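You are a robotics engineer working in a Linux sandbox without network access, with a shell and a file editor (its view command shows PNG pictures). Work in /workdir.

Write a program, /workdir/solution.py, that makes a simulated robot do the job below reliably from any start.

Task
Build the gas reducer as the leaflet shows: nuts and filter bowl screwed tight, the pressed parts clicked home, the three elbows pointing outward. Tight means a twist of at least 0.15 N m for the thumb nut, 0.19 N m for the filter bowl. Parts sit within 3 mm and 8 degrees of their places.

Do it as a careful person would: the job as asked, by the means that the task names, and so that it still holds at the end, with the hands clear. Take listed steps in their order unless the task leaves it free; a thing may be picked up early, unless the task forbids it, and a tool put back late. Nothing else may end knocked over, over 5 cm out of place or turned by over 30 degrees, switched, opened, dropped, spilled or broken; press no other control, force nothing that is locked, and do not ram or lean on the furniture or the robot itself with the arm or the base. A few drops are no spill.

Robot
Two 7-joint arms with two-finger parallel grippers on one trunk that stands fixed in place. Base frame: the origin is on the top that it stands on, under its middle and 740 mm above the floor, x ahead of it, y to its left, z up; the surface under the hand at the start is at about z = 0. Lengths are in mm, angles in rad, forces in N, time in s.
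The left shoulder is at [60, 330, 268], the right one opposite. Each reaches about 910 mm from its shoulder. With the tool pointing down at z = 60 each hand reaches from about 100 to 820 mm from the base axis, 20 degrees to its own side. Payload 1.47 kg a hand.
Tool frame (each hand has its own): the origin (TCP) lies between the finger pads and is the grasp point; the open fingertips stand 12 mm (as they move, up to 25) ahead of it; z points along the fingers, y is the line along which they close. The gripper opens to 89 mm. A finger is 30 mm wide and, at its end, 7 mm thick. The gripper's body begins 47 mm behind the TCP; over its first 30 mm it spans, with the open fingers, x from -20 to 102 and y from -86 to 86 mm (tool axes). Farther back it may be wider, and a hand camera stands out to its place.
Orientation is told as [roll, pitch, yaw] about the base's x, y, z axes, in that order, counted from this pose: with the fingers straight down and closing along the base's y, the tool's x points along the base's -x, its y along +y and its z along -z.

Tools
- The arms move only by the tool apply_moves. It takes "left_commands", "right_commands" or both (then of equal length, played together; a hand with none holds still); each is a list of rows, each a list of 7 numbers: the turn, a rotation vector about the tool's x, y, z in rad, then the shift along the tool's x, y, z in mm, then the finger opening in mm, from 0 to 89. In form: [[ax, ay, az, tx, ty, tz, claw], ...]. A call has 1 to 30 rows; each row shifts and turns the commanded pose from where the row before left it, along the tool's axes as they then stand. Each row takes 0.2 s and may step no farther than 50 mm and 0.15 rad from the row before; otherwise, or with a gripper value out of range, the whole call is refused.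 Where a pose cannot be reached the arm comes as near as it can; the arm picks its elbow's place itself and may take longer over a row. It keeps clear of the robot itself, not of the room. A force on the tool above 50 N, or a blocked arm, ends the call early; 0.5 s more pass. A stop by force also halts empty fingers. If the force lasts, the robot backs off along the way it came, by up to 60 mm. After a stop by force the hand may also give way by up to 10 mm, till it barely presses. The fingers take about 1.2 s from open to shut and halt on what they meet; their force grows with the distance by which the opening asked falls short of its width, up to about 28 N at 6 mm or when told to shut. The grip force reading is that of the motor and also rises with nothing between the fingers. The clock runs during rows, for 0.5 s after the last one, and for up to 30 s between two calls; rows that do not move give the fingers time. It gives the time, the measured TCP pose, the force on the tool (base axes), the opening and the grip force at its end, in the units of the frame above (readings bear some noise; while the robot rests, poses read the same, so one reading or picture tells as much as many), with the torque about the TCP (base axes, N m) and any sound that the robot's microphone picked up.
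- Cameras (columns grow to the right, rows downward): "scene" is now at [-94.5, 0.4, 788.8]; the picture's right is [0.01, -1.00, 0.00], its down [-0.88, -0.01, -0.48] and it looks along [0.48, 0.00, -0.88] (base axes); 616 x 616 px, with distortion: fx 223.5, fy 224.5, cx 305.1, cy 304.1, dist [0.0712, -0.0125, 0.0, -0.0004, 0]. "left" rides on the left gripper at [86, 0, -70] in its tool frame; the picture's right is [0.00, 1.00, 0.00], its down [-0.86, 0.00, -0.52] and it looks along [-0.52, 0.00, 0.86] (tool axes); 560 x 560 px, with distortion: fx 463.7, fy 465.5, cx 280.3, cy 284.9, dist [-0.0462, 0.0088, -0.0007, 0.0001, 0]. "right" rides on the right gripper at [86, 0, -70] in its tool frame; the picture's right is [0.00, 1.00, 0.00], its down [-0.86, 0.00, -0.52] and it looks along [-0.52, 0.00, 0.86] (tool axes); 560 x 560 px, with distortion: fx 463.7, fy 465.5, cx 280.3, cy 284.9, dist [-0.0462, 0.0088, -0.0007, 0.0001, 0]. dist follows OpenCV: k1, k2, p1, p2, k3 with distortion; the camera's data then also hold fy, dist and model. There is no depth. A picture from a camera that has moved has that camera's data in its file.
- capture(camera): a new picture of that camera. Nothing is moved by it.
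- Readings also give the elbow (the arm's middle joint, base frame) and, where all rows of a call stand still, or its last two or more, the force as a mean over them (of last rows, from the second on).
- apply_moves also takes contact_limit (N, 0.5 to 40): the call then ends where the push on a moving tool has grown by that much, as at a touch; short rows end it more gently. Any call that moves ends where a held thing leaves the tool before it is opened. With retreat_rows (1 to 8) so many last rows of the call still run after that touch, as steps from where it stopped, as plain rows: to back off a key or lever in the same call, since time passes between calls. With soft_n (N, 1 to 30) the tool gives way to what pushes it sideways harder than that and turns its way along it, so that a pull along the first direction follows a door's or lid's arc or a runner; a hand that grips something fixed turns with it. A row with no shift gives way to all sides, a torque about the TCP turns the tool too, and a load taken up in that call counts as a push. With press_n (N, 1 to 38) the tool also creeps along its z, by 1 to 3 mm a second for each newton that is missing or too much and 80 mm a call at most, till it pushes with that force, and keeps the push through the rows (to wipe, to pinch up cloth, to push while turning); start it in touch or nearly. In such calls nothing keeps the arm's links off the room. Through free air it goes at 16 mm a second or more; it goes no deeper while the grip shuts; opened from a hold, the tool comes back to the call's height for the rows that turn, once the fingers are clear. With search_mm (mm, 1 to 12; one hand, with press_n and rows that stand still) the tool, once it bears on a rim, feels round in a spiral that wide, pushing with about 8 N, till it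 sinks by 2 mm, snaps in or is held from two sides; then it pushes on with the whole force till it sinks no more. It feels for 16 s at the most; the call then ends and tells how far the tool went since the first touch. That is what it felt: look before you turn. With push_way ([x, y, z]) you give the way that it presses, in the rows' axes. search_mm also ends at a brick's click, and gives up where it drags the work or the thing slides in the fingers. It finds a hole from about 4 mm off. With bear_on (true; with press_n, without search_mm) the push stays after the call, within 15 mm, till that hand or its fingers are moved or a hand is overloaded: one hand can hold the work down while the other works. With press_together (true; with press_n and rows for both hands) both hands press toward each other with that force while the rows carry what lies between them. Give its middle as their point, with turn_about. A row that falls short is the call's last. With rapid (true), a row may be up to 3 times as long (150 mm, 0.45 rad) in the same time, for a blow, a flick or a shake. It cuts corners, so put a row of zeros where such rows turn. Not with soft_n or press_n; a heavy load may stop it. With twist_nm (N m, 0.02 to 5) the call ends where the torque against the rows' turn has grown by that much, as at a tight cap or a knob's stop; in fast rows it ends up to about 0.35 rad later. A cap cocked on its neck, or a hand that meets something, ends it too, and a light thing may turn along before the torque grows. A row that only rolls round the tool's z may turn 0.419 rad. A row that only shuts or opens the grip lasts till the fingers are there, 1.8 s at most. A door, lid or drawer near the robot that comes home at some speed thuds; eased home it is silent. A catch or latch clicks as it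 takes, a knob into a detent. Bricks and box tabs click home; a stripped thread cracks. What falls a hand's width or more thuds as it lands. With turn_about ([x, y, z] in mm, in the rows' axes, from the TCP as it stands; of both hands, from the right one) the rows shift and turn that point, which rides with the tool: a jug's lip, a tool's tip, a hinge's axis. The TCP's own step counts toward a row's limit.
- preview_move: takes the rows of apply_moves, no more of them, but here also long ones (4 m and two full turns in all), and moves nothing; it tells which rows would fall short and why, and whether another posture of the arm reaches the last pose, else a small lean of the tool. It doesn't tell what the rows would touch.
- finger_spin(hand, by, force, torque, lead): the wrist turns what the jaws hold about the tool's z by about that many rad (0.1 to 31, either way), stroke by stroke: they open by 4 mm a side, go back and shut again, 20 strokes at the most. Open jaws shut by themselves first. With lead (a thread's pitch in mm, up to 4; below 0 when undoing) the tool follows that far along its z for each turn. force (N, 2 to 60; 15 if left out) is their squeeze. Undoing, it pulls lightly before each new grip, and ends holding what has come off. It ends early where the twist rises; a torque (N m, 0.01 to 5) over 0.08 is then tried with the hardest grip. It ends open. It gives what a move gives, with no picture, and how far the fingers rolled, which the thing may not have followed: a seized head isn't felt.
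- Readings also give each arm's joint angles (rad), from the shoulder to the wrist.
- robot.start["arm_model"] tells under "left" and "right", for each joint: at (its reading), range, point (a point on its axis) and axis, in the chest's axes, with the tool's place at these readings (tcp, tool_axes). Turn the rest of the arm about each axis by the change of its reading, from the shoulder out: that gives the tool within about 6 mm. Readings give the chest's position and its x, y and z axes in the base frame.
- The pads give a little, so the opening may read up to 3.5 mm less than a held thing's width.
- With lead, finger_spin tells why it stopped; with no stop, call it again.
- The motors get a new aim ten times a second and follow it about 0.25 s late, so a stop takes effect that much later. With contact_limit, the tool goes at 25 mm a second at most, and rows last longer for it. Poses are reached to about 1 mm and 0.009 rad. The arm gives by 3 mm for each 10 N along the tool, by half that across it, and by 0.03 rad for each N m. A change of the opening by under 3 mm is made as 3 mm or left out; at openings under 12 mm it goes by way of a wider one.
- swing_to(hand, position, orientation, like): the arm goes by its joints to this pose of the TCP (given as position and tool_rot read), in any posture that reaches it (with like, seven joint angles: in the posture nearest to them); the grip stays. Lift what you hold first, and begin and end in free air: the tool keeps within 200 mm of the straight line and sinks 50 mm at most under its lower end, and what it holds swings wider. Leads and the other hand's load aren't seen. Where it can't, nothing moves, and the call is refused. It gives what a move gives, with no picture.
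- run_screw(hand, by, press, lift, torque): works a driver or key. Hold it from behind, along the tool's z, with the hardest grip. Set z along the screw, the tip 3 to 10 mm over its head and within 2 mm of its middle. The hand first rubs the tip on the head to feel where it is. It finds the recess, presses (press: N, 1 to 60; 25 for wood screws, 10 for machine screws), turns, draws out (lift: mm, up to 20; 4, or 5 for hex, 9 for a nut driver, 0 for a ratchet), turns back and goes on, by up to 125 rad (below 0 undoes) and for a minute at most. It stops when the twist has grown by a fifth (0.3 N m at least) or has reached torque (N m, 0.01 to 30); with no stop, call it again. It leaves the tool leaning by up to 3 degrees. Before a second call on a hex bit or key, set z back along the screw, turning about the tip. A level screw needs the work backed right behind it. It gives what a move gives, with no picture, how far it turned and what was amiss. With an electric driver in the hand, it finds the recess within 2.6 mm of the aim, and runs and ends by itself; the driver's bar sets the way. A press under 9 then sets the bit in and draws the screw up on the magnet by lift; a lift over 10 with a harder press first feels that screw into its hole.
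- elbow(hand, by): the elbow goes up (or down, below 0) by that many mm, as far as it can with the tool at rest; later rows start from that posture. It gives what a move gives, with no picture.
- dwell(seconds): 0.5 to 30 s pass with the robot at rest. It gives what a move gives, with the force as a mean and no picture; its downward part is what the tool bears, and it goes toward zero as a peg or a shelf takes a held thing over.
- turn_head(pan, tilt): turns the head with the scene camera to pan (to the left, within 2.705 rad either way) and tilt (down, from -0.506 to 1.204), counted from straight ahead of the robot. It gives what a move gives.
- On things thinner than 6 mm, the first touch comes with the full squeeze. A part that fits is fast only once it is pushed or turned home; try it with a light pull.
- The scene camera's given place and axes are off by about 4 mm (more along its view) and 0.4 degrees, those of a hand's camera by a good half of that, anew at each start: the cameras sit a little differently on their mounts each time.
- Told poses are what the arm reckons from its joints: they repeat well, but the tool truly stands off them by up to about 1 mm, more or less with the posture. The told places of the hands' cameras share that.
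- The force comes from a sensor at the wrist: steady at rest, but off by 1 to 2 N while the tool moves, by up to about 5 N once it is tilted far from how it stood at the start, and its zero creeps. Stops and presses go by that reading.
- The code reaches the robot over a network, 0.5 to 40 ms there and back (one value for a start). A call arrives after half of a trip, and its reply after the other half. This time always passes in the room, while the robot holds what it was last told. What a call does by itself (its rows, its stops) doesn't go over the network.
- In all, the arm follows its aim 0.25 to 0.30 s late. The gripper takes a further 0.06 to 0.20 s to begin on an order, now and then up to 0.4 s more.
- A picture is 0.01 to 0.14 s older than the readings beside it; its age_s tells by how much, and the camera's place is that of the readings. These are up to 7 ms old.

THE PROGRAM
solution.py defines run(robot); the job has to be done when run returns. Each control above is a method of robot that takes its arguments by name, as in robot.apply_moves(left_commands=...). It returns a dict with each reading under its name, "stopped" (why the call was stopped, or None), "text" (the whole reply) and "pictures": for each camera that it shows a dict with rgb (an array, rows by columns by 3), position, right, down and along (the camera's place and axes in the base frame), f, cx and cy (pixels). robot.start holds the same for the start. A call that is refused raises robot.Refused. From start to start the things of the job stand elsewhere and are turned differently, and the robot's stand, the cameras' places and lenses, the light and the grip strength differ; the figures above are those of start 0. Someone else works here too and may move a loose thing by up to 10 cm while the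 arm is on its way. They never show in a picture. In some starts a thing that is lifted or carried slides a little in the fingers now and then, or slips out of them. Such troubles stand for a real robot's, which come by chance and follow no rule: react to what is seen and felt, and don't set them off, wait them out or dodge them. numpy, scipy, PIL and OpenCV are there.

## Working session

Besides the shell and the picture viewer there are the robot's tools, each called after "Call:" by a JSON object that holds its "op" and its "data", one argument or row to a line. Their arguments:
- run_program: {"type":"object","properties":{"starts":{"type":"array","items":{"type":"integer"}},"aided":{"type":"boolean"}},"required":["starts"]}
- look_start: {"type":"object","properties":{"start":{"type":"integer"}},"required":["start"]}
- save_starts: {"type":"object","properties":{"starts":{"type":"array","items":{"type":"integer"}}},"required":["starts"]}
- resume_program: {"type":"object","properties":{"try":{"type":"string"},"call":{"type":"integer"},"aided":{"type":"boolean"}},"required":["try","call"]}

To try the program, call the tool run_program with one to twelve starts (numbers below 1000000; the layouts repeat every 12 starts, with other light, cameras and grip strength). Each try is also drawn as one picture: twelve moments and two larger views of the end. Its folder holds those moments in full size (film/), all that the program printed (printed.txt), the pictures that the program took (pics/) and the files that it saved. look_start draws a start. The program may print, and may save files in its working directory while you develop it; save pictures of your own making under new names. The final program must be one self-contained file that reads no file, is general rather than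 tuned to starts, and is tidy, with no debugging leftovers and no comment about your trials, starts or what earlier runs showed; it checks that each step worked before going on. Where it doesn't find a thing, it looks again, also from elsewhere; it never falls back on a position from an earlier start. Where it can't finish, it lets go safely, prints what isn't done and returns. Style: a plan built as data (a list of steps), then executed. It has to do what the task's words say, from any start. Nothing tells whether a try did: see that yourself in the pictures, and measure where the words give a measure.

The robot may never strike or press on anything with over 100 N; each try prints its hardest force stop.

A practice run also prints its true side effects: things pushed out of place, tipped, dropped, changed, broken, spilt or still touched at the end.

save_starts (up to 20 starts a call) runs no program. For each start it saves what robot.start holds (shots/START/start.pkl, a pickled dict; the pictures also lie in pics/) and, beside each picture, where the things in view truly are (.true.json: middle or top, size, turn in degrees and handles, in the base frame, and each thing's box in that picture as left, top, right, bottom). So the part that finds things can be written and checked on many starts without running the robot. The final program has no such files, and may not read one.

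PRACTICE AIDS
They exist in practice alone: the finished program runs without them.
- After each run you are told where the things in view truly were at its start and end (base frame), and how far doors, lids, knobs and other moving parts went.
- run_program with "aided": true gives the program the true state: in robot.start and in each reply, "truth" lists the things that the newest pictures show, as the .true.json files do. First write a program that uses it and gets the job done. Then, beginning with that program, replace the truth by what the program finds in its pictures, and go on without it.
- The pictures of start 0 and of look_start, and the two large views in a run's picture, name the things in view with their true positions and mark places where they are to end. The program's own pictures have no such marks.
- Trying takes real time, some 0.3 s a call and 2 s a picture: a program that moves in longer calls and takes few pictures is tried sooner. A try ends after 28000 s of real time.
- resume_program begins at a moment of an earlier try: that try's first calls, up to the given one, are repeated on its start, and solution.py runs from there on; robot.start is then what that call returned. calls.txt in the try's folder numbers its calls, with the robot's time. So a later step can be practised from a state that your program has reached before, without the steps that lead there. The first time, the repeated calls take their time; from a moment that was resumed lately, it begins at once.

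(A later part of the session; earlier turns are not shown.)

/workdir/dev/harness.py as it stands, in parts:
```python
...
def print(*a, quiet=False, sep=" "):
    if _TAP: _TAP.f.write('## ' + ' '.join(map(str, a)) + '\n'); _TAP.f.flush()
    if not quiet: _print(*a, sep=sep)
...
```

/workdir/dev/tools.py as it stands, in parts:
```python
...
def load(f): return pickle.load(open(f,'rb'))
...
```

Call:
{"op": "run_program", "data": {
  "starts": [144,145,146,147,148,149,150,151,152,153,154,155]
}}

```text
start 144: the program ran to its end; ended at 2295 s after 891 calls; force stops 0; side effects: none; picture: runs/057_start144/film.png
truly, at the start (base frame, mm): valve lever middle [279.0, 156.0, 4.0], turned 0.0 degrees; diaphragm middle [293.0, 343.0, 11.0], turned -23.0 degrees; main spring middle [122.0, 28.0, 15.0], turned 141.0 degrees; spring seat middle [405.0, 202.0, 7.0], turned 21.0 degrees; reducer cover middle [482.0, 302.0, 27.0], turned 124.0 degrees; filter element middle [466.0, -63.0, 13.0], turned -42.0 degrees; ring magnet middle [277.0, 230.0, 5.0], turned -80.0 degrees; thumb nut middle [482.0, -165.0, 7.0], turned -111.0 degrees; thumb nut middle [194.0, -399.0, 7.0], turned 75.0 degrees; thumb nut middle [147.0, -79.0, 7.0], turned -150.0 degrees; thumb nut middle [363.0, -329.0, 7.0], turned 129.0 degrees; adjuster cap middle [427.0, -161.0, 7.0], turned -120.0 degrees; filter bowl middle [202.0, 18.0, 19.0], turned 166.0 degrees; water elbow middle [475.0, -340.0, 9.0], turned 113.0 degrees; water elbow middle [378.0, -392.0, 9.0], turned 137.0 degrees; gas elbow middle [402.0, -248.0, 8.0], turned 23.0 degrees
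truly, at the end (base frame, mm): reducer cover middle [346.0, 0.0, 86.0], turned 90.0 degrees; thumb nut middle [384.0, 39.0, 73.0], turned -117.0 degrees; thumb nut middle [306.0, 39.0, 73.0], turned 61.0 degrees; thumb nut middle [306.0, -39.0, 73.0], turned -176.0 degrees; thumb nut middle [384.0, -39.0, 73.0], turned 113.0 degrees; adjuster cap middle [346.0, 0.0, 111.0], turned -119.0 degrees; filter bowl middle [345.0, 88.0, 57.0], turned 120.0 degrees; water elbow middle [367.0, -90.0, 49.0], turned -88.0 degrees; water elbow middle [323.0, -90.0, 49.0], turned -90.0 degrees; gas elbow middle [263.0, 0.0, 49.0], turned -90.0 degrees; temperature sensor middle [417.0, -17.0, 50.0], turned -117.0 degrees; inlet bung middle [417.0, 19.0, 44.0], turned -73.0 degrees
The gas reducer is built.

start 145: the program ran to its end; ended at 2252 s after 858 calls; force stops 0; side effects: none; picture: runs/057_start145/film.png
truly, at the start (base frame, mm): valve pin middle [366.0, 371.0, 7.0], turned -64.0 degrees; valve lever middle [242.0, 648.0, 4.0], turned 41.0 degrees; diaphragm middle [392.0, 482.0, 11.0], turned 158.0 degrees; main spring middle [348.0, 571.0, 15.0], turned 10.0 degrees; spring seat middle [472.0, 268.0, 7.0], turned -164.0 degrees; reducer cover middle [257.0, 421.0, 27.0], turned -173.0 degrees; filter element middle [467.0, 200.0, 13.0], turned -158.0 degrees; ring magnet middle [469.0, 312.0, 5.0], turned -173.0 degrees; thumb nut middle [463.0, 42.0, 7.0], turned -22.0 degrees; thumb nut middle [478.0, -144.0, 7.0], turned -14.0 degrees; thumb nut middle [368.0, -21.0, 7.0], turned -154.0 degrees; adjuster cap middle [347.0, -214.0, 7.0], turned -1.0 degrees; filter bowl middle [446.0, 382.0, 19.0], turned 83.0 degrees; water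 elbow middle [153.0, 38.0, 9.0], turned 75.0 degrees; water elbow middle [359.0, -173.0, 9.0], turned -71.0 degrees; gas elbow middle [174.0, -197.0, 8.0], turned -6.0 degrees
truly, at the end (base frame, mm): reducer cover middle [346.0, 200.0, 86.0], turned 180.0 degrees; thumb nut middle [306.0, 239.0, 73.0], turned 176.0 degrees; thumb nut middle [384.0, 239.0, 73.0], turned -61.0 degrees; thumb nut middle [384.0, 161.0, 73.0], turned -57.0 degrees; thumb nut middle [306.0, 161.0, 73.0], turned -171.0 degrees; adjuster cap middle [346.0, 200.0, 111.0], turned 44.0 degrees; filter bowl middle [345.0, 288.0, 57.0], turned 32.0 degrees; water elbow middle [367.0, 110.0, 49.0], turned -91.0 degrees; water elbow middle [323.0, 110.0, 49.0], turned -89.0 degrees; gas elbow middle [263.0, 200.0, 49.0], turned -90.0 degrees; temperature sensor middle [417.0, 183.0, 50.0], turned -136.0 degrees; inlet bung middle [417.0, 219.0, 44.0], turned 61.0 degrees
valve lever: the valve lever is no longer where it was
The gas reducer is built.

start 146: the program ran to its end; ended at 2511 s after 997 calls; force stops 0; side effects: none; picture: runs/057_start146/film.png
truly, at the start (base frame, mm): valve pin middle [371.0, 149.0, 7.0], turned -117.0 degrees; valve lever middle [233.0, 196.0, 4.0], turned 89.0 degrees; diaphragm middle [113.0, 215.0, 11.0], turned 148.0 degrees; main spring middle [262.0, 451.0, 15.0], turned -22.0 degrees; spring seat middle [402.0, 219.0, 7.0], turned 108.0 degrees; reducer cover middle [286.0, 334.0, 27.0], turned -92.0 degrees; filter element middle [210.0, 132.0, 13.0], turned -57.0 degrees; ring magnet middle [197.0, 32.0, 5.0], turned 129.0 degrees; thumb nut middle [127.0, 45.0, 7.0], turned 8.0 degrees; thumb nut middle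 [188.0, -105.0, 7.0], turned -28.0 degrees; thumb nut middle [469.0, -87.0, 7.0], turned 152.0 degrees; thumb nut middle [106.0, -61.0, 7.0], turned 163.0 degrees; adjuster cap middle [460.0, 181.0, 7.0], turned 158.0 degrees; filter bowl middle [520.0, 277.0, 19.0], turned 161.0 degrees; water elbow middle [486.0, -331.0, 9.0], turned -69.0 degrees; water elbow middle [437.0, -148.0, 9.0], turned -151.0 degrees
truly, at the end (base frame, mm): reducer cover middle [345.0, 0.0, 86.0], turned -90.0 degrees; thumb nut middle [306.0, 39.0, 73.0], turned -7.0 degrees; thumb nut middle [306.0, -39.0, 73.0], turned -39.0 degrees; thumb nut middle [384.0, 39.0, 73.0], turned 144.0 degrees; thumb nut middle [384.0, -39.0, 73.0], turned 143.0 degrees; adjuster cap middle [345.0, 0.0, 111.0], turned 103.0 degrees; filter bowl middle [345.0, 88.0, 57.0], turned -26.0 degrees; water elbow middle [323.0, -90.0, 49.0], turned -88.0 degrees; water elbow middle [367.0, -90.0, 49.0], turned -89.0 degrees; gas elbow middle [263.0, 0.0, 49.0], turned -91.0 degrees; temperature sensor middle [417.0, -17.0, 50.0], turned -144.0 degrees; inlet bung middle [417.0, 19.0, 45.0], turned -63.0 degrees
cover: the cover slipped out of the fingers
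adjuster cap: the adjuster cap slipped out of the fingers
The gas reducer is built.

start 147: the program ran to its end; ended at 2204 s after 824 calls; force stops 0; side effects: none; picture: runs/057_start147/film.png
truly, at the start (base frame, mm): valve pin middle [387.0, 286.0, 7.0], turned -27.0 degrees; valve lever middle [175.0, 300.0, 4.0], turned 175.0 degrees; diaphragm middle [220.0, 470.0, 11.0], turned 126.0 degrees; main spring middle [466.0, 154.0, 15.0], turned 151.0 degrees; spring seat middle [337.0, 313.0, 7.0], turned -76.0 degrees; reducer cover middle [358.0, 522.0, 27.0], turned -62.0 degrees; filter element middle [368.0, 387.0, 13.0], turned 39.0 degrees; ring magnet middle [435.0, 313.0, 5.0], turned -144.0 degrees; thumb nut middle [363.0, -229.0, 7.0], turned -166.0 degrees; thumb nut middle [368.0, -79.0, 7.0], turned 166.0 degrees; thumb nut middle [347.0, -312.0, 7.0], turned 166.0 degrees; thumb nut middle [372.0, -130.0, 7.0], turned -100.0 degrees; adjuster cap middle [477.0, 51.0, 7.0], turned 84.0 degrees; filter bowl middle [472.0, 421.0, 19.0], turned 179.0 degrees; water elbow middle [147.0, -139.0, 9.0], turned -121.0 degrees; water elbow middle [439.0, -77.0, 9.0], turned -119.0 degrees
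truly, at the end (base frame, mm): reducer cover middle [346.0, 100.0, 86.0], turned -90.0 degrees; thumb nut middle [306.0, 139.0, 73.0], turned 175.0 degrees; thumb nut middle [384.0, 139.0, 73.0], turned 167.0 degrees; thumb nut middle [384.0, 61.0, 73.0], turned 153.0 degrees; thumb nut middle [306.0, 61.0, 73.0], turned -113.0 degrees; adjuster cap middle [346.0, 100.0, 111.0], turned 55.0 degrees; filter bowl middle [345.0, 188.0, 57.0], turned 73.0 degrees; water elbow middle [323.0, 10.0, 49.0], turned -89.0 degrees; water elbow middle [367.0, 10.0, 49.0], turned -89.0 degrees; gas elbow middle [263.0, 100.0, 49.0], turned -91.0 degrees; temperature sensor middle [417.0, 83.0, 50.0], turned -144.0 degrees; inlet bung middle [417.0, 119.0, 44.0], turned 58.0 degrees
diaphragm: the diaphragm is no longer where it was
The gas reducer is built.

start 148: the program ran to its end; ended at 2480 s after 985 calls; force stops 0; side effects: none; picture: runs/057_start148/film.png
truly, at the start (base frame, mm): valve pin middle [431.0, 526.0, 7.0], turned 172.0 degrees; valve lever middle [262.0, 381.0, 4.0], turned 83.0 degrees; diaphragm middle [254.0, 494.0, 11.0], turned 110.0 degrees; main spring middle [195.0, 83.0, 15.0], turned 133.0 degrees; spring seat middle [164.0, 558.0, 7.0], turned 165.0 degrees; reducer cover middle [341.0, 652.0, 27.0], turned 143.0 degrees; filter element middle [154.0, 441.0, 13.0], turned -13.0 degrees; ring magnet middle [437.0, 438.0, 5.0], turned -14.0 degrees; thumb nut middle [373.0, -151.0, 7.0], turned 161.0 degrees; thumb nut middle [191.0, -210.0, 7.0], turned 102.0 degrees; thumb nut middle [370.0, 32.0, 7.0], turned -48.0 degrees; thumb nut middle [457.0, 120.0, 7.0], turned 31.0 degrees; adjuster cap middle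 [442.0, -44.0, 7.0], turned -32.0 degrees; filter bowl middle [370.0, 413.0, 19.0], turned -35.0 degrees; water elbow middle [180.0, -27.0, 9.0], turned 83.0 degrees; water elbow middle [229.0, 168.0, 9.0], turned -84.0 degrees
truly, at the end (base frame, mm): reducer cover middle [345.0, 200.0, 86.0], turned 180.0 degrees; thumb nut middle [306.0, 239.0, 73.0], turned 87.0 degrees; thumb nut middle [384.0, 161.0, 73.0], turned 46.0 degrees; thumb nut middle [306.0, 161.0, 73.0], turned -47.0 degrees; thumb nut middle [384.0, 239.0, 73.0], turned 91.0 degrees; adjuster cap middle [345.0, 200.0, 111.0], turned -41.0 degrees; filter bowl middle [345.0, 288.0, 57.0], turned -24.0 degrees; water elbow middle [323.0, 110.0, 49.0], turned -89.0 degrees; water elbow middle [367.0, 110.0, 49.0], turned -90.0 degrees; gas elbow middle [263.0, 200.0, 49.0], turned -92.0 degrees; temperature sensor middle [417.0, 183.0, 50.0], turned -147.0 degrees; inlet bung middle [417.0, 219.0, 45.0], turned -80.0 degrees
thumb nut: the left arm fell short
adjuster cap: the adjuster cap slipped out of the fingers
gas elbow: the gas elbow sits askew in the fingers
gas elbow: the gas elbow turned under the fingers
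The gas reducer is built.

start 149: the program ran to its end; ended at 2060 s after 790 calls; force stops 0; side effects: none; picture: runs/057_start149/film.png
truly, at the start (base frame, mm): valve lever middle [145.0, 152.0, 4.0], turned 97.0 degrees; diaphragm middle [225.0, 335.0, 11.0], turned -92.0 degrees; main spring middle [227.0, 487.0, 15.0], turned -41.0 degrees; reducer cover middle [356.0, 420.0, 27.0], turned 167.0 degrees; filter element middle [413.0, 290.0, 13.0], turned -147.0 degrees; ring magnet middle [294.0, 280.0, 5.0], turned -150.0 degrees; thumb nut middle [513.0, -201.0, 7.0], turned 16.0 degrees; thumb nut middle [185.0, 72.0, 7.0], turned -101.0 degrees; thumb nut middle [435.0, -71.0, 7.0], turned -61.0 degrees; thumb nut middle [357.0, -295.0, 7.0], turned 59.0 degrees; adjuster cap middle [145.0, -164.0, 7.0], turned -155.0 degrees; filter bowl middle [475.0, 425.0, 19.0], turned -13.0 degrees; water elbow middle [136.0, -42.0, 9.0], turned -56.0 degrees; water elbow middle [439.0, -185.0, 9.0], turned 108.0 degrees; gas elbow middle [367.0, -199.0, 8.0], turned 159.0 degrees; temperature sensor middle [130.0, -92.0, 8.0], turned -129.0 degrees
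truly, at the end (base frame, mm): reducer cover middle [345.0, 100.0, 86.0], turned 180.0 degrees; thumb nut middle [306.0, 139.0, 73.0], turned -2.0 degrees; thumb nut middle [384.0, 139.0, 73.0], turned -110.0 degrees; thumb nut middle [306.0, 61.0, 73.0], turned -72.0 degrees; thumb nut middle [384.0, 61.0, 73.0], turned 45.0 degrees; adjuster cap middle [345.0, 100.0, 111.0], turned -156.0 degrees; filter bowl middle [345.0, 188.0, 57.0], turned -14.0 degrees; water elbow middle [323.0, 10.0, 49.0], turned -88.0 degrees; water elbow middle [367.0, 10.0, 49.0], turned -89.0 degrees; gas elbow middle [263.0, 100.0, 49.0], turned -90.0 degrees; temperature sensor middle [417.0, 83.0, 50.0], turned -151.0 degrees; inlet bung middle [417.0, 119.0, 44.0], turned -87.0 degrees
The gas reducer is built.

start 150: the program ran to its end; ended at 2314 s after 900 calls; force stops 0; side effects: none; picture: runs/057_start150/film.png
truly, at the start (base frame, mm): valve lever middle [97.0, 220.0, 4.0], turned -69.0 degrees; diaphragm middle [142.0, 127.0, 11.0], turned 129.0 degrees; main spring middle [386.0, -187.0, 15.0], turned 12.0 degrees; spring seat middle [33.0, 189.0, 7.0], turned -140.0 degrees; reducer cover middle [328.0, 413.0, 27.0], turned -25.0 degrees; filter element middle [357.0, 218.0, 13.0], turned 23.0 degrees; ring magnet middle [522.0, 264.0, 5.0], turned -71.0 degrees; thumb nut middle [428.0, -229.0, 7.0], turned -84.0 degrees; thumb nut middle [521.0, -306.0, 7.0], turned 123.0 degrees; thumb nut middle [418.0, -286.0, 7.0], turned -175.0 degrees; thumb nut middle [134.0, -1.0, 7.0], turned -20.0 degrees; adjuster cap middle [519.0, -362.0, 7.0], turned -65.0 degrees; filter bowl middle [475.0, 117.0, 19.0], turned 113.0 degrees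; water elbow middle [385.0, -364.0, 9.0], turned 23.0 degrees; water elbow middle [351.0, -292.0, 9.0], turned -139.0 degrees; gas elbow middle [189.0, -399.0, 8.0], turned 4.0 degrees
truly, at the end (base frame, mm): reducer cover middle [345.0, 0.0, 86.0], turned 0.0 degrees; filter element middle [346.0, 87.0, 51.0], turned 22.0 degrees; thumb nut middle [306.0, -39.0, 73.0], turned -125.0 degrees; thumb nut middle [384.0, -39.0, 73.0], turned 127.0 degrees; thumb nut middle [306.0, 39.0, 73.0], turned 170.0 degrees; thumb nut middle [384.0, 39.0, 73.0], turned -72.0 degrees; adjuster cap middle [345.0, 0.0, 111.0], turned -66.0 degrees; filter bowl middle [345.0, 88.0, 57.0], turned 128.0 degrees; water elbow middle [323.0, -90.0, 49.0], turned -90.0 degrees; water elbow middle [367.0, -90.0, 49.0], turned -90.0 degrees; gas elbow middle [263.0, 0.0, 49.0], turned -90.0 degrees; temperature sensor middle [417.0, -17.0, 50.0], turned -169.0 degrees; inlet bung middle [417.0, 19.0, 45.0], turned -41.0 degrees
inlet bung: the inlet bung stands askew
diaphragm: the diaphragm slipped out of the fingers
spring seat: the spring seat stands askew
gas elbow: the gas elbow slipped out of the fingers
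The gas reducer is built.

start 151: the program ran to its end; ended at 1886 s after 726 calls; force stops 0; side effects: none; picture: runs/057_start151/film.png
truly, at the start (base frame, mm): valve pin middle [376.0, 339.0, 7.0], turned 37.0 degrees; valve lever middle [355.0, 282.0, 4.0], turned 11.0 degrees; diaphragm middle [293.0, 415.0, 11.0], turned 30.0 degrees; main spring middle [424.0, 549.0, 15.0], turned 50.0 degrees; spring seat middle [427.0, 310.0, 7.0], turned 3.0 degrees; reducer cover middle [545.0, 422.0, 27.0], turned -178.0 degrees; filter element middle [200.0, 89.0, 13.0], turned 81.0 degrees; ring magnet middle [152.0, 301.0, 5.0], turned -90.0 degrees; thumb nut middle [401.0, -268.0, 7.0], turned -23.0 degrees; thumb nut middle [481.0, 32.0, 7.0], turned 161.0 degrees; thumb nut middle [387.0, -109.0, 7.0], turned -127.0 degrees; thumb nut middle [372.0, -372.0, 7.0], turned -156.0 degrees; adjuster cap middle [260.0, -280.0, 7.0], turned -161.0 degrees; filter bowl middle [218.0, 234.0, 19.0], turned 52.0 degrees; water elbow middle [426.0, -165.0, 9.0], turned 50.0 degrees; water elbow middle [521.0, -208.0, 9.0], turned 51.0 degrees
truly, at the end (base frame, mm): reducer cover middle [345.0, 100.0, 86.0], turned 180.0 degrees; thumb nut middle [306.0, 139.0, 73.0], turned -38.0 degrees; thumb nut middle [384.0, 139.0, 73.0], turned 153.0 degrees; thumb nut middle [306.0, 61.0, 73.0], turned -139.0 degrees; thumb nut middle [384.0, 61.0, 73.0], turned -170.0 degrees; adjuster cap middle [345.0, 100.0, 111.0], turned -176.0 degrees; filter bowl middle [345.0, 188.0, 57.0], turned 29.0 degrees; water elbow middle [367.0, 10.0, 49.0], turned -89.0 degrees; water elbow middle [322.0, 10.0, 49.0], turned -95.0 degrees; gas elbow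 middle [263.0, 100.0, 49.0], turned -89.0 degrees; temperature sensor middle [417.0, 83.0, 50.0], turned -145.0 degrees; inlet bung middle [417.0, 119.0, 44.0], turned 35.0 degrees
The gas reducer is built.

start 152: the program ran to its end; ended at 2044 s after 774 calls; force stops 0; side effects: none; picture: runs/057_start152/film.png
truly, at the start (base frame, mm): valve pin middle [480.0, 212.0, 7.0], turned 0.0 degrees; valve lever middle [177.0, 362.0, 4.0], turned -131.0 degrees; diaphragm middle [217.0, 479.0, 11.0], turned -118.0 degrees; main spring middle [217.0, 628.0, 15.0], turned -164.0 degrees; spring seat middle [358.0, 420.0, 7.0], turned 88.0 degrees; reducer cover middle [418.0, 520.0, 27.0], turned -80.0 degrees; filter element middle [463.0, 291.0, 13.0], turned -76.0 degrees; ring magnet middle [399.0, 367.0, 5.0], turned -12.0 degrees; thumb nut middle [63.0, 164.0, 7.0], turned -51.0 degrees; thumb nut middle [361.0, -123.0, 7.0], turned -69.0 degrees; thumb nut middle [375.0, -78.0, 7.0], turned -91.0 degrees; thumb nut middle [360.0, 11.0, 7.0], turned 91.0 degrees; adjuster cap middle [408.0, -155.0, 7.0], turned 20.0 degrees; filter bowl middle [556.0, 485.0, 19.0], turned -88.0 degrees; water elbow middle [141.0, -77.0, 9.0], turned 87.0 degrees; water elbow middle [182.0, 198.0, 9.0], turned 174.0 degrees
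truly, at the end (base frame, mm): reducer cover middle [345.0, 199.0, 86.0], turned -90.0 degrees; thumb nut middle [306.0, 161.0, 73.0], turned -61.0 degrees; thumb nut middle [384.0, 161.0, 73.0], turned -139.0 degrees; thumb nut middle [306.0, 239.0, 73.0], turned -130.0 degrees; thumb nut middle [384.0, 239.0, 73.0], turned 82.0 degrees; adjuster cap middle [345.0, 199.0, 111.0], turned 20.0 degrees; filter bowl middle [345.0, 288.0, 57.0], turned -12.0 degrees; water elbow middle [323.0, 110.0, 49.0], turned -89.0 degrees; water elbow middle [367.0, 110.0, 49.0], turned -89.0 degrees; gas elbow middle [263.0, 200.0, 49.0], turned -90.0 degrees; temperature sensor middle [417.0, 183.0, 50.0], turned -152.0 degrees; inlet bung middle [417.0, 219.0, 44.0], turned -75.0 degrees
The gas reducer is built.

start 153: the program ran to its end; ended at 2228 s after 843 calls; force stops 0; side effects: none; picture: runs/057_start153/film.png
truly, at the start (base frame, mm): valve pin middle [344.0, 345.0, 7.0], turned 179.0 degrees; valve lever middle [387.0, 261.0, 4.0], turned -89.0 degrees; diaphragm middle [182.0, 464.0, 11.0], turned 33.0 degrees; main spring middle [147.0, 108.0, 15.0], turned 16.0 degrees; spring seat middle [191.0, 257.0, 7.0], turned 177.0 degrees; reducer cover middle [450.0, 483.0, 27.0], turned 87.0 degrees; filter element middle [269.0, 301.0, 13.0], turned -74.0 degrees; ring magnet middle [211.0, 157.0, 5.0], turned 125.0 degrees; thumb nut middle [475.0, 98.0, 7.0], turned 177.0 degrees; thumb nut middle [511.0, -314.0, 7.0], turned -95.0 degrees; thumb nut middle [360.0, -108.0, 7.0], turned -96.0 degrees; thumb nut middle [28.0, -134.0, 7.0], turned 58.0 degrees; adjuster cap middle [149.0, 6.0, 7.0], turned 122.0 degrees; filter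 bowl middle [471.0, -2.0, 19.0], turned 146.0 degrees; water elbow middle [453.0, -87.0, 9.0], turned 10.0 degrees; water elbow middle [327.0, -24.0, 12.0], turned 80.0 degrees
truly, at the end (base frame, mm): reducer cover middle [345.0, 101.0, 86.0], turned 90.0 degrees; thumb nut middle [384.0, 139.0, 73.0], turned 154.0 degrees; thumb nut middle [384.0, 61.0, 73.0], turned -147.0 degrees; thumb nut middle [306.0, 61.0, 73.0], turned -108.0 degrees; thumb nut middle [306.0, 139.0, 73.0], turned 129.0 degrees; adjuster cap middle [345.0, 101.0, 111.0], turned 122.0 degrees; filter bowl middle [345.0, 188.0, 57.0], turned 12.0 degrees; water elbow middle [323.0, 10.0, 49.0], turned -87.0 degrees; water elbow middle [367.0, 10.0, 49.0], turned -89.0 degrees; gas elbow middle [263.0, 100.0, 49.0], turned -91.0 degrees; temperature sensor middle [417.0, 83.0, 50.0], turned -157.0 degrees; inlet bung middle [417.0, 119.0, 45.0], turned -140.0 degrees
The gas reducer is built.

start 154: the program ran to its end; ended at 2235 s after 889 calls; force stops 0; side effects: none; picture: runs/057_start154/film.png
truly, at the start (base frame, mm): valve pin middle [294.0, 261.0, 7.0], turned -162.0 degrees; valve lever middle [236.0, 369.0, 4.0], turned -12.0 degrees; diaphragm middle [137.0, -4.0, 11.0], turned 91.0 degrees; main spring middle [467.0, -47.0, 15.0], turned 76.0 degrees; spring seat middle [397.0, 267.0, 7.0], turned 27.0 degrees; reducer cover middle [149.0, 137.0, 27.0], turned -139.0 degrees; filter element middle [369.0, 130.0, 13.0], turned 31.0 degrees; ring magnet middle [349.0, 244.0, 5.0], turned -78.0 degrees; thumb nut middle [197.0, -120.0, 7.0], turned 34.0 degrees; thumb nut middle [442.0, -248.0, 7.0], turned 167.0 degrees; thumb nut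 middle [420.0, -313.0, 7.0], turned -122.0 degrees; thumb nut middle [146.0, -194.0, 7.0], turned -107.0 degrees; adjuster cap middle [234.0, -465.0, 7.0], turned 46.0 degrees; filter bowl middle [533.0, 179.0, 19.0], turned 126.0 degrees; water elbow middle [206.0, -400.0, 9.0], turned -173.0 degrees; water elbow middle [356.0, -537.0, 9.0], turned -90.0 degrees
truly, at the end (base frame, mm): reducer cover middle [345.0, -50.0, 86.0], turned -90.0 degrees; thumb nut middle [384.0, -11.0, 73.0], turned 19.0 degrees; thumb nut middle [306.0, -11.0, 73.0], turned 158.0 degrees; thumb nut middle [384.0, -89.0, 73.0], turned -137.0 degrees; thumb nut middle [306.0, -89.0, 73.0], turned -104.0 degrees; adjuster cap middle [345.0, -50.0, 111.0], turned 45.0 degrees; filter bowl middle [345.0, 38.0, 57.0], turned 13.0 degrees; water elbow middle [367.0, -140.0, 49.0], turned -88.0 degrees; water elbow middle [323.0, -140.0, 49.0], turned -91.0 degrees; gas elbow middle [263.0, -50.0, 49.0], turned -89.0 degrees; temperature sensor middle [417.0, -67.0, 50.0], turned -117.0 degrees; inlet bung middle [417.0, -31.0, 44.0], turned 65.0 degrees
spring seat: the spring seat is no longer where it was
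The gas reducer is built.

start 155: the program ran to its end; ended at 2032 s after 791 calls; force stops 0; side effects: none; picture: runs/057_start155/film.png
truly, at the start (base frame, mm): valve pin middle [499.0, 345.0, 7.0], turned 5.0 degrees; valve lever middle [263.0, 364.0, 4.0], turned -142.0 degrees; diaphragm middle [133.0, 195.0, 11.0], turned -33.0 degrees; main spring middle [395.0, 504.0, 15.0], turned -141.0 degrees; spring seat middle [489.0, 172.0, 7.0], turned -6.0 degrees; reducer cover middle [374.0, 364.0, 27.0], turned -93.0 degrees; filter element middle [239.0, 25.0, 13.0], turned 7.0 degrees; thumb nut middle [417.0, -344.0, 7.0], turned 42.0 degrees; thumb nut middle [453.0, 117.0, 7.0], turned 104.0 degrees; thumb nut middle [106.0, -123.0, 7.0], turned 74.0 degrees; thumb nut middle [169.0, -84.0, 7.0], turned -8.0 degrees; adjuster cap middle [155.0, 55.0, 7.0], turned -20.0 degrees; filter bowl middle [333.0, 271.0, 19.0], turned 14.0 degrees; water elbow middle [200.0, -364.0, 9.0], turned -130.0 degrees; water elbow middle [401.0, -154.0, 9.0], turned 120.0 degrees; gas elbow middle [81.0, -53.0, 8.0], turned 64.0 degrees
truly, at the end (base frame, mm): reducer cover middle [344.0, 100.0, 86.0], turned -90.0 degrees; thumb nut middle [384.0, 61.0, 73.0], turned 5.0 degrees; thumb nut middle [384.0, 139.0, 73.0], turned 95.0 degrees; thumb nut middle [306.0, 139.0, 73.0], turned 56.0 degrees; thumb nut middle [306.0, 61.0, 73.0], turned -18.0 degrees; adjuster cap middle [344.0, 100.0, 111.0], turned -20.0 degrees; filter bowl middle [345.0, 188.0, 57.0], turned 5.0 degrees; water elbow middle [323.0, 10.0, 49.0], turned -88.0 degrees; water elbow middle [367.0, 10.0, 49.0], turned -87.0 degrees; gas elbow middle [263.0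, 100.0, 49.0], turned -89.0 degrees; temperature sensor middle [417.0, 83.0, 50.0], turned -160.0 degrees; inlet bung middle [417.0, 119.0, 45.0], turned -71.0 degrees
valve pin: the valve pin is no longer where it was
The gas reducer is built.
```

View /workdir/runs/057_start150/film.png

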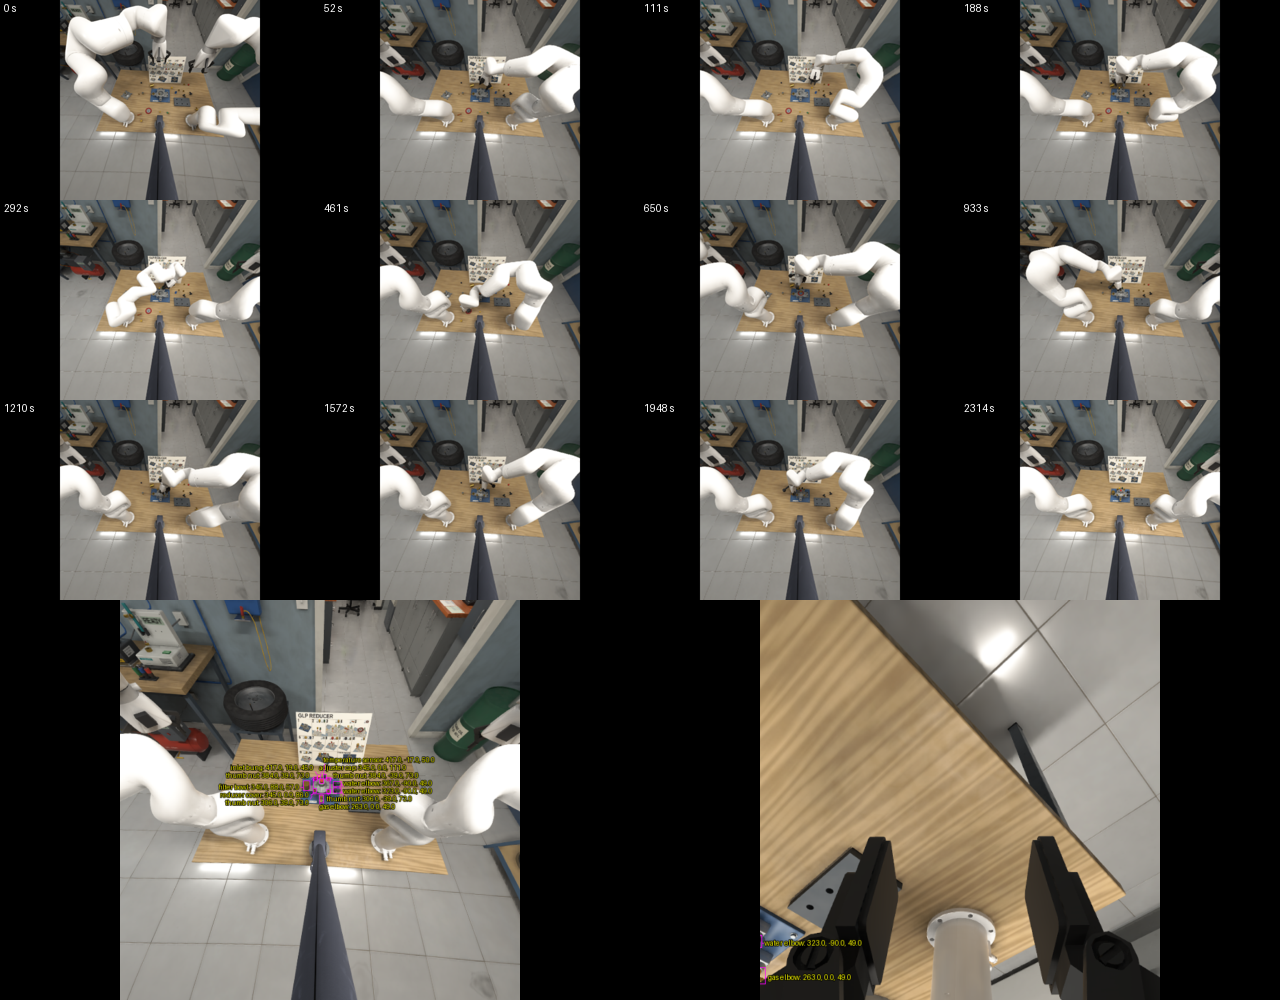

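```bash
cd /workdir && ls runs/057_start150 runs/057_start150/film; cat runs/057_start150/printed.txt; sed -n 1405,1445p solution.py
```

```text
runs/057_start150:
calls.txt
film
film.png
pics
printed.txt
solution.py

runs/057_start150/film:
00_0s.png
01_52s.png
02_111s.png
03_188s.png
04_292s.png
05_461s.png
06_650s.png
07_933s.png
08_1210s.png
09_1572s.png
10_1948s.png
11_2314s.png
inlet bung: the inlet bung stands askew
diaphragm: the diaphragm slipped out of the fingers
spring seat: the spring seat stands askew
gas elbow: the gas elbow slipped out of the fingers
The gas reducer is built.
        return flat_pose(*self.place, height, self.yaw + yaw)

    def admits(self, pose):
        """Whether a part in this pose is set in as it should be."""
        off, folds = pose.p - self.at(self.seat).p, 0 if "point" in self.then else self.kind.folds
        twist = abs(wrap(pose.yaw - self.yaw, 2 * np.pi / folds)) * self.kind.shape.radius if folds else 0
        return (norm(off[:2]) < 2.5 and -3 < off[2] < self.proud + 2.8 + 2 * self.snug and twist < 3
                and pose.axis[2] > np.cos(0.12))


ATTEMPTS = 8  # at each step
PLAIN = 0.48  # the share of its edges that has to show for a part to count as there
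TORQUE_MARGIN = 1.5
UPRIGHT_ONLY = (PIN, COVER, NUT, CAP)  # set in with the fingers straight down
IN_PORT = dict(mouth=PORT_TOP, seat=PORT_TOP - 9, proud=1.5)

PLAN = [
    Step(BUNG, INLET_PORT, **IN_PORT, snug=True, then=("press",)),
    Step(SENSOR, SENSOR_PORT, **IN_PORT, then=("press",)),
    Step(PIN, VALVE_SEAT, mouth=35.7, seat=30.1, bare="grey"),
    Step(LEVER, FORKS, mouth=52.2, seat=45.4, yaw=np.pi / 2),
    Step(DIAPHRAGM, (0, 0), mouth=RIM_TOP, seat=53.75),
    Step(SPRING, (0, 0), mouth=75.75, seat=57.75),
    Step(SPRING_SEAT, (0, 0), mouth=87.45, seat=82.45),
    Step(COVER, (0, 0), mouth=72.0, seat=59.2),
    *(Step(NUT, stud, mouth=72.0, seat=65.5, proud=5.8, leeway=-3, then=("screw",), pitch=1.0, torque=0.15)
      for stud in STUDS),
    Step(CAP, (0, 0), mouth=112.2, seat=103.1, proud=1.7, then=("press",)),
    Step(ELEMENT, FILTER_POST, mouth=75.5, seat=37.8),
    Step(MAGNET, FILTER_POST, mouth=75.5, seat=63.8),
    Step(BOWL, FILTER_POST, mouth=37.8, seat=32.0, proud=4.3, leeway=4, then=("screw",), pitch=1.5, torque=0.19),
    Step(GAS_ELBOW, GAS_PORT, **IN_PORT, then=("point", "press", "point"), yaw=np.pi),
    *(Step(WATER_ELBOW, port, **IN_PORT, then=("point", "press", "point"), yaw=-np.pi / 2) for port in WATER_PORTS),
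]


# ---------------------------------------------------------------- looking round

class Bench:
    """Both arms, and what their cameras have found on the table."""
```

```bash
cd /workdir && ls runs/057_start150/pics | grep png | wc -l; ls runs/057_start150/pics | grep png | tail -5; head -5 runs/057_start150/calls.txt; grep -c . runs/057_start150/calls.txt; grep -n -i -E "thud|crack" runs/057_start*/calls.txt | head
```

```text
182
938_right.png
947_right.png
950_right.png
954_right.png
962_right.png
1 0.1 s preview_move
2 6.7 s apply_moves
3 7.6 s apply_moves
4 7.7 s preview_move
5 14.2 s apply_moves
900
```

```bash
cd /workdir && python3 - <<'E'
import glob,json,os,numpy as np
from PIL import Image, ImageDraw
fs=sorted(glob.glob('runs/057_start150/pics/*.png'), key=lambda f:int(os.path.basename(f).split('_')[0]))
def crop(f,p,r):
    d=json.load(open(f[:-4]+'.json'))
    c=d if 'position' in d else list(d.values())[0]
    v=np.array(p)-np.array(c['position'])
    z=v@np.array(c['along'])
    if z<30 or z>330: return None
    fx=c.get('f',c.get('fx'))
    u=c['cx']+fx*(v@np.array(c['right']))/z; w=c['cy']+fx*(v@np.array(c['down']))/z
    if not(40<u<520 and 40<w<520): return None
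    s=fx*r/z
    im=Image.open(f).convert('RGB').crop((int(u-s),int(w-s),int(u+s),int(w+s))).resize((250,250),Image.LANCZOS)
    ImageDraw.Draw(im).text((3,3),os.path.basename(f),fill=(255,255,0))
    return im
print(json.load(open(fs[-1][:-4]+'.json')).keys())
print([os.path.basename(f)[:-4] for f in fs])
a=[i for i in (crop(f,(345,0,85),45) for f in fs if 'scene' not in f and 270<int(os.path.basename(f).split('_')[0])<420) if i]
b=[i for i in (crop(f,(345,88,50),45) for f in fs if 'scene' not in f and int(os.path.basename(f).split('_')[0])>740) if i]
print(len(a),len(b))
ims=a[-15:]+b[:10]
W=Image.new('RGB',(1250,250*((len(ims)+4)//5)))
for k,i in enumerate(ims): W.paste(i,(250*(k%5),250*(k//5)))
W.save('dev/chk150.png')
E
```

```text
dict_keys(['position', 'right', 'down', 'along', 'f', 'cx', 'cy', 'fy', 'dist', 'model', 'age_s'])
['000_scene', '000_left', '000_right', '010_scene', '014_left', '017_left', '021_left', '028_right', '031_right', '035_right', '038_right', '042_right', '046_right', '050_right', '055_right', '061_left', '067_right', '073_right', '076_right', '084_right', '109_right', '113_right', '116_right', '121_right', '125_right', '131_right', '153_right', '156_right', '163_left', '166_left', '172_left', '187_left', '190_left', '209_left', '212_left', '217_left', '220_left', '225_left', '232_left', '238_right', '243_right', '246_right', '251_right', '260_right', '264_right', '267_right', '273_right', '279_right', '282_right', '286_right', '289_right', '297_right', '300_right', '308_left', '311_left', '314_left', '319_right', '324_right', '327_right', '332_right', '341_right', '344_right', '348_right', '351_right', '356_right', '363_right', '366_right', '370_right', '373_right', '378_right', '392_right', '396_right', '399_right', '403_right', '406_right',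 '412_right', '424_right', '427_right', '432_left', '436_left', '439_left', '445_left', '452_left', '458_left', '462_left', '465_left', '471_left', '478_left', '481_left', '495_left', '502_right', '506_right', '509_right', '514_right', '521_right', '524_right', '538_right', '542_right', '546_right', '549_right', '554_right', '565_right', '568_right', '582_right', '585_right', '589_right', '592_right', '597_right', '605_right', '619_right', '622_right', '636_right', '639_right', '643_right', '646_right', '651_right', '657_right', '660_right', '672_right', '677_left', '681_left', '684_left', '690_left', '697_left', '700_left', '704_left', '707_left', '712_left', '718_left', '721_left', '728_right', '731_right', '736_right', '746_right', '749_right', '758_right', '761_right', '765_right', '768_right', '773_right', '776_right', '782_right', '785_right', '790_right', '802_right', '805_right', '813_right', '816_right', '820_right', '822_right', '824_right', '826_right', '828_right', '836_right', '839_right', '843_right', '846_right', '851_right', '859_right', '863_right', '866_right', '872_right', '879_right', '882_right', '890_right', '893_right', '897_right', '899_right', '901_right', '903_right', '905_right', '912_right', '915_right', '919_right', '922_right', '928_right', '935_right', '938_right', '947_right', '950_right', '954_right', '962_right']
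13 3
```

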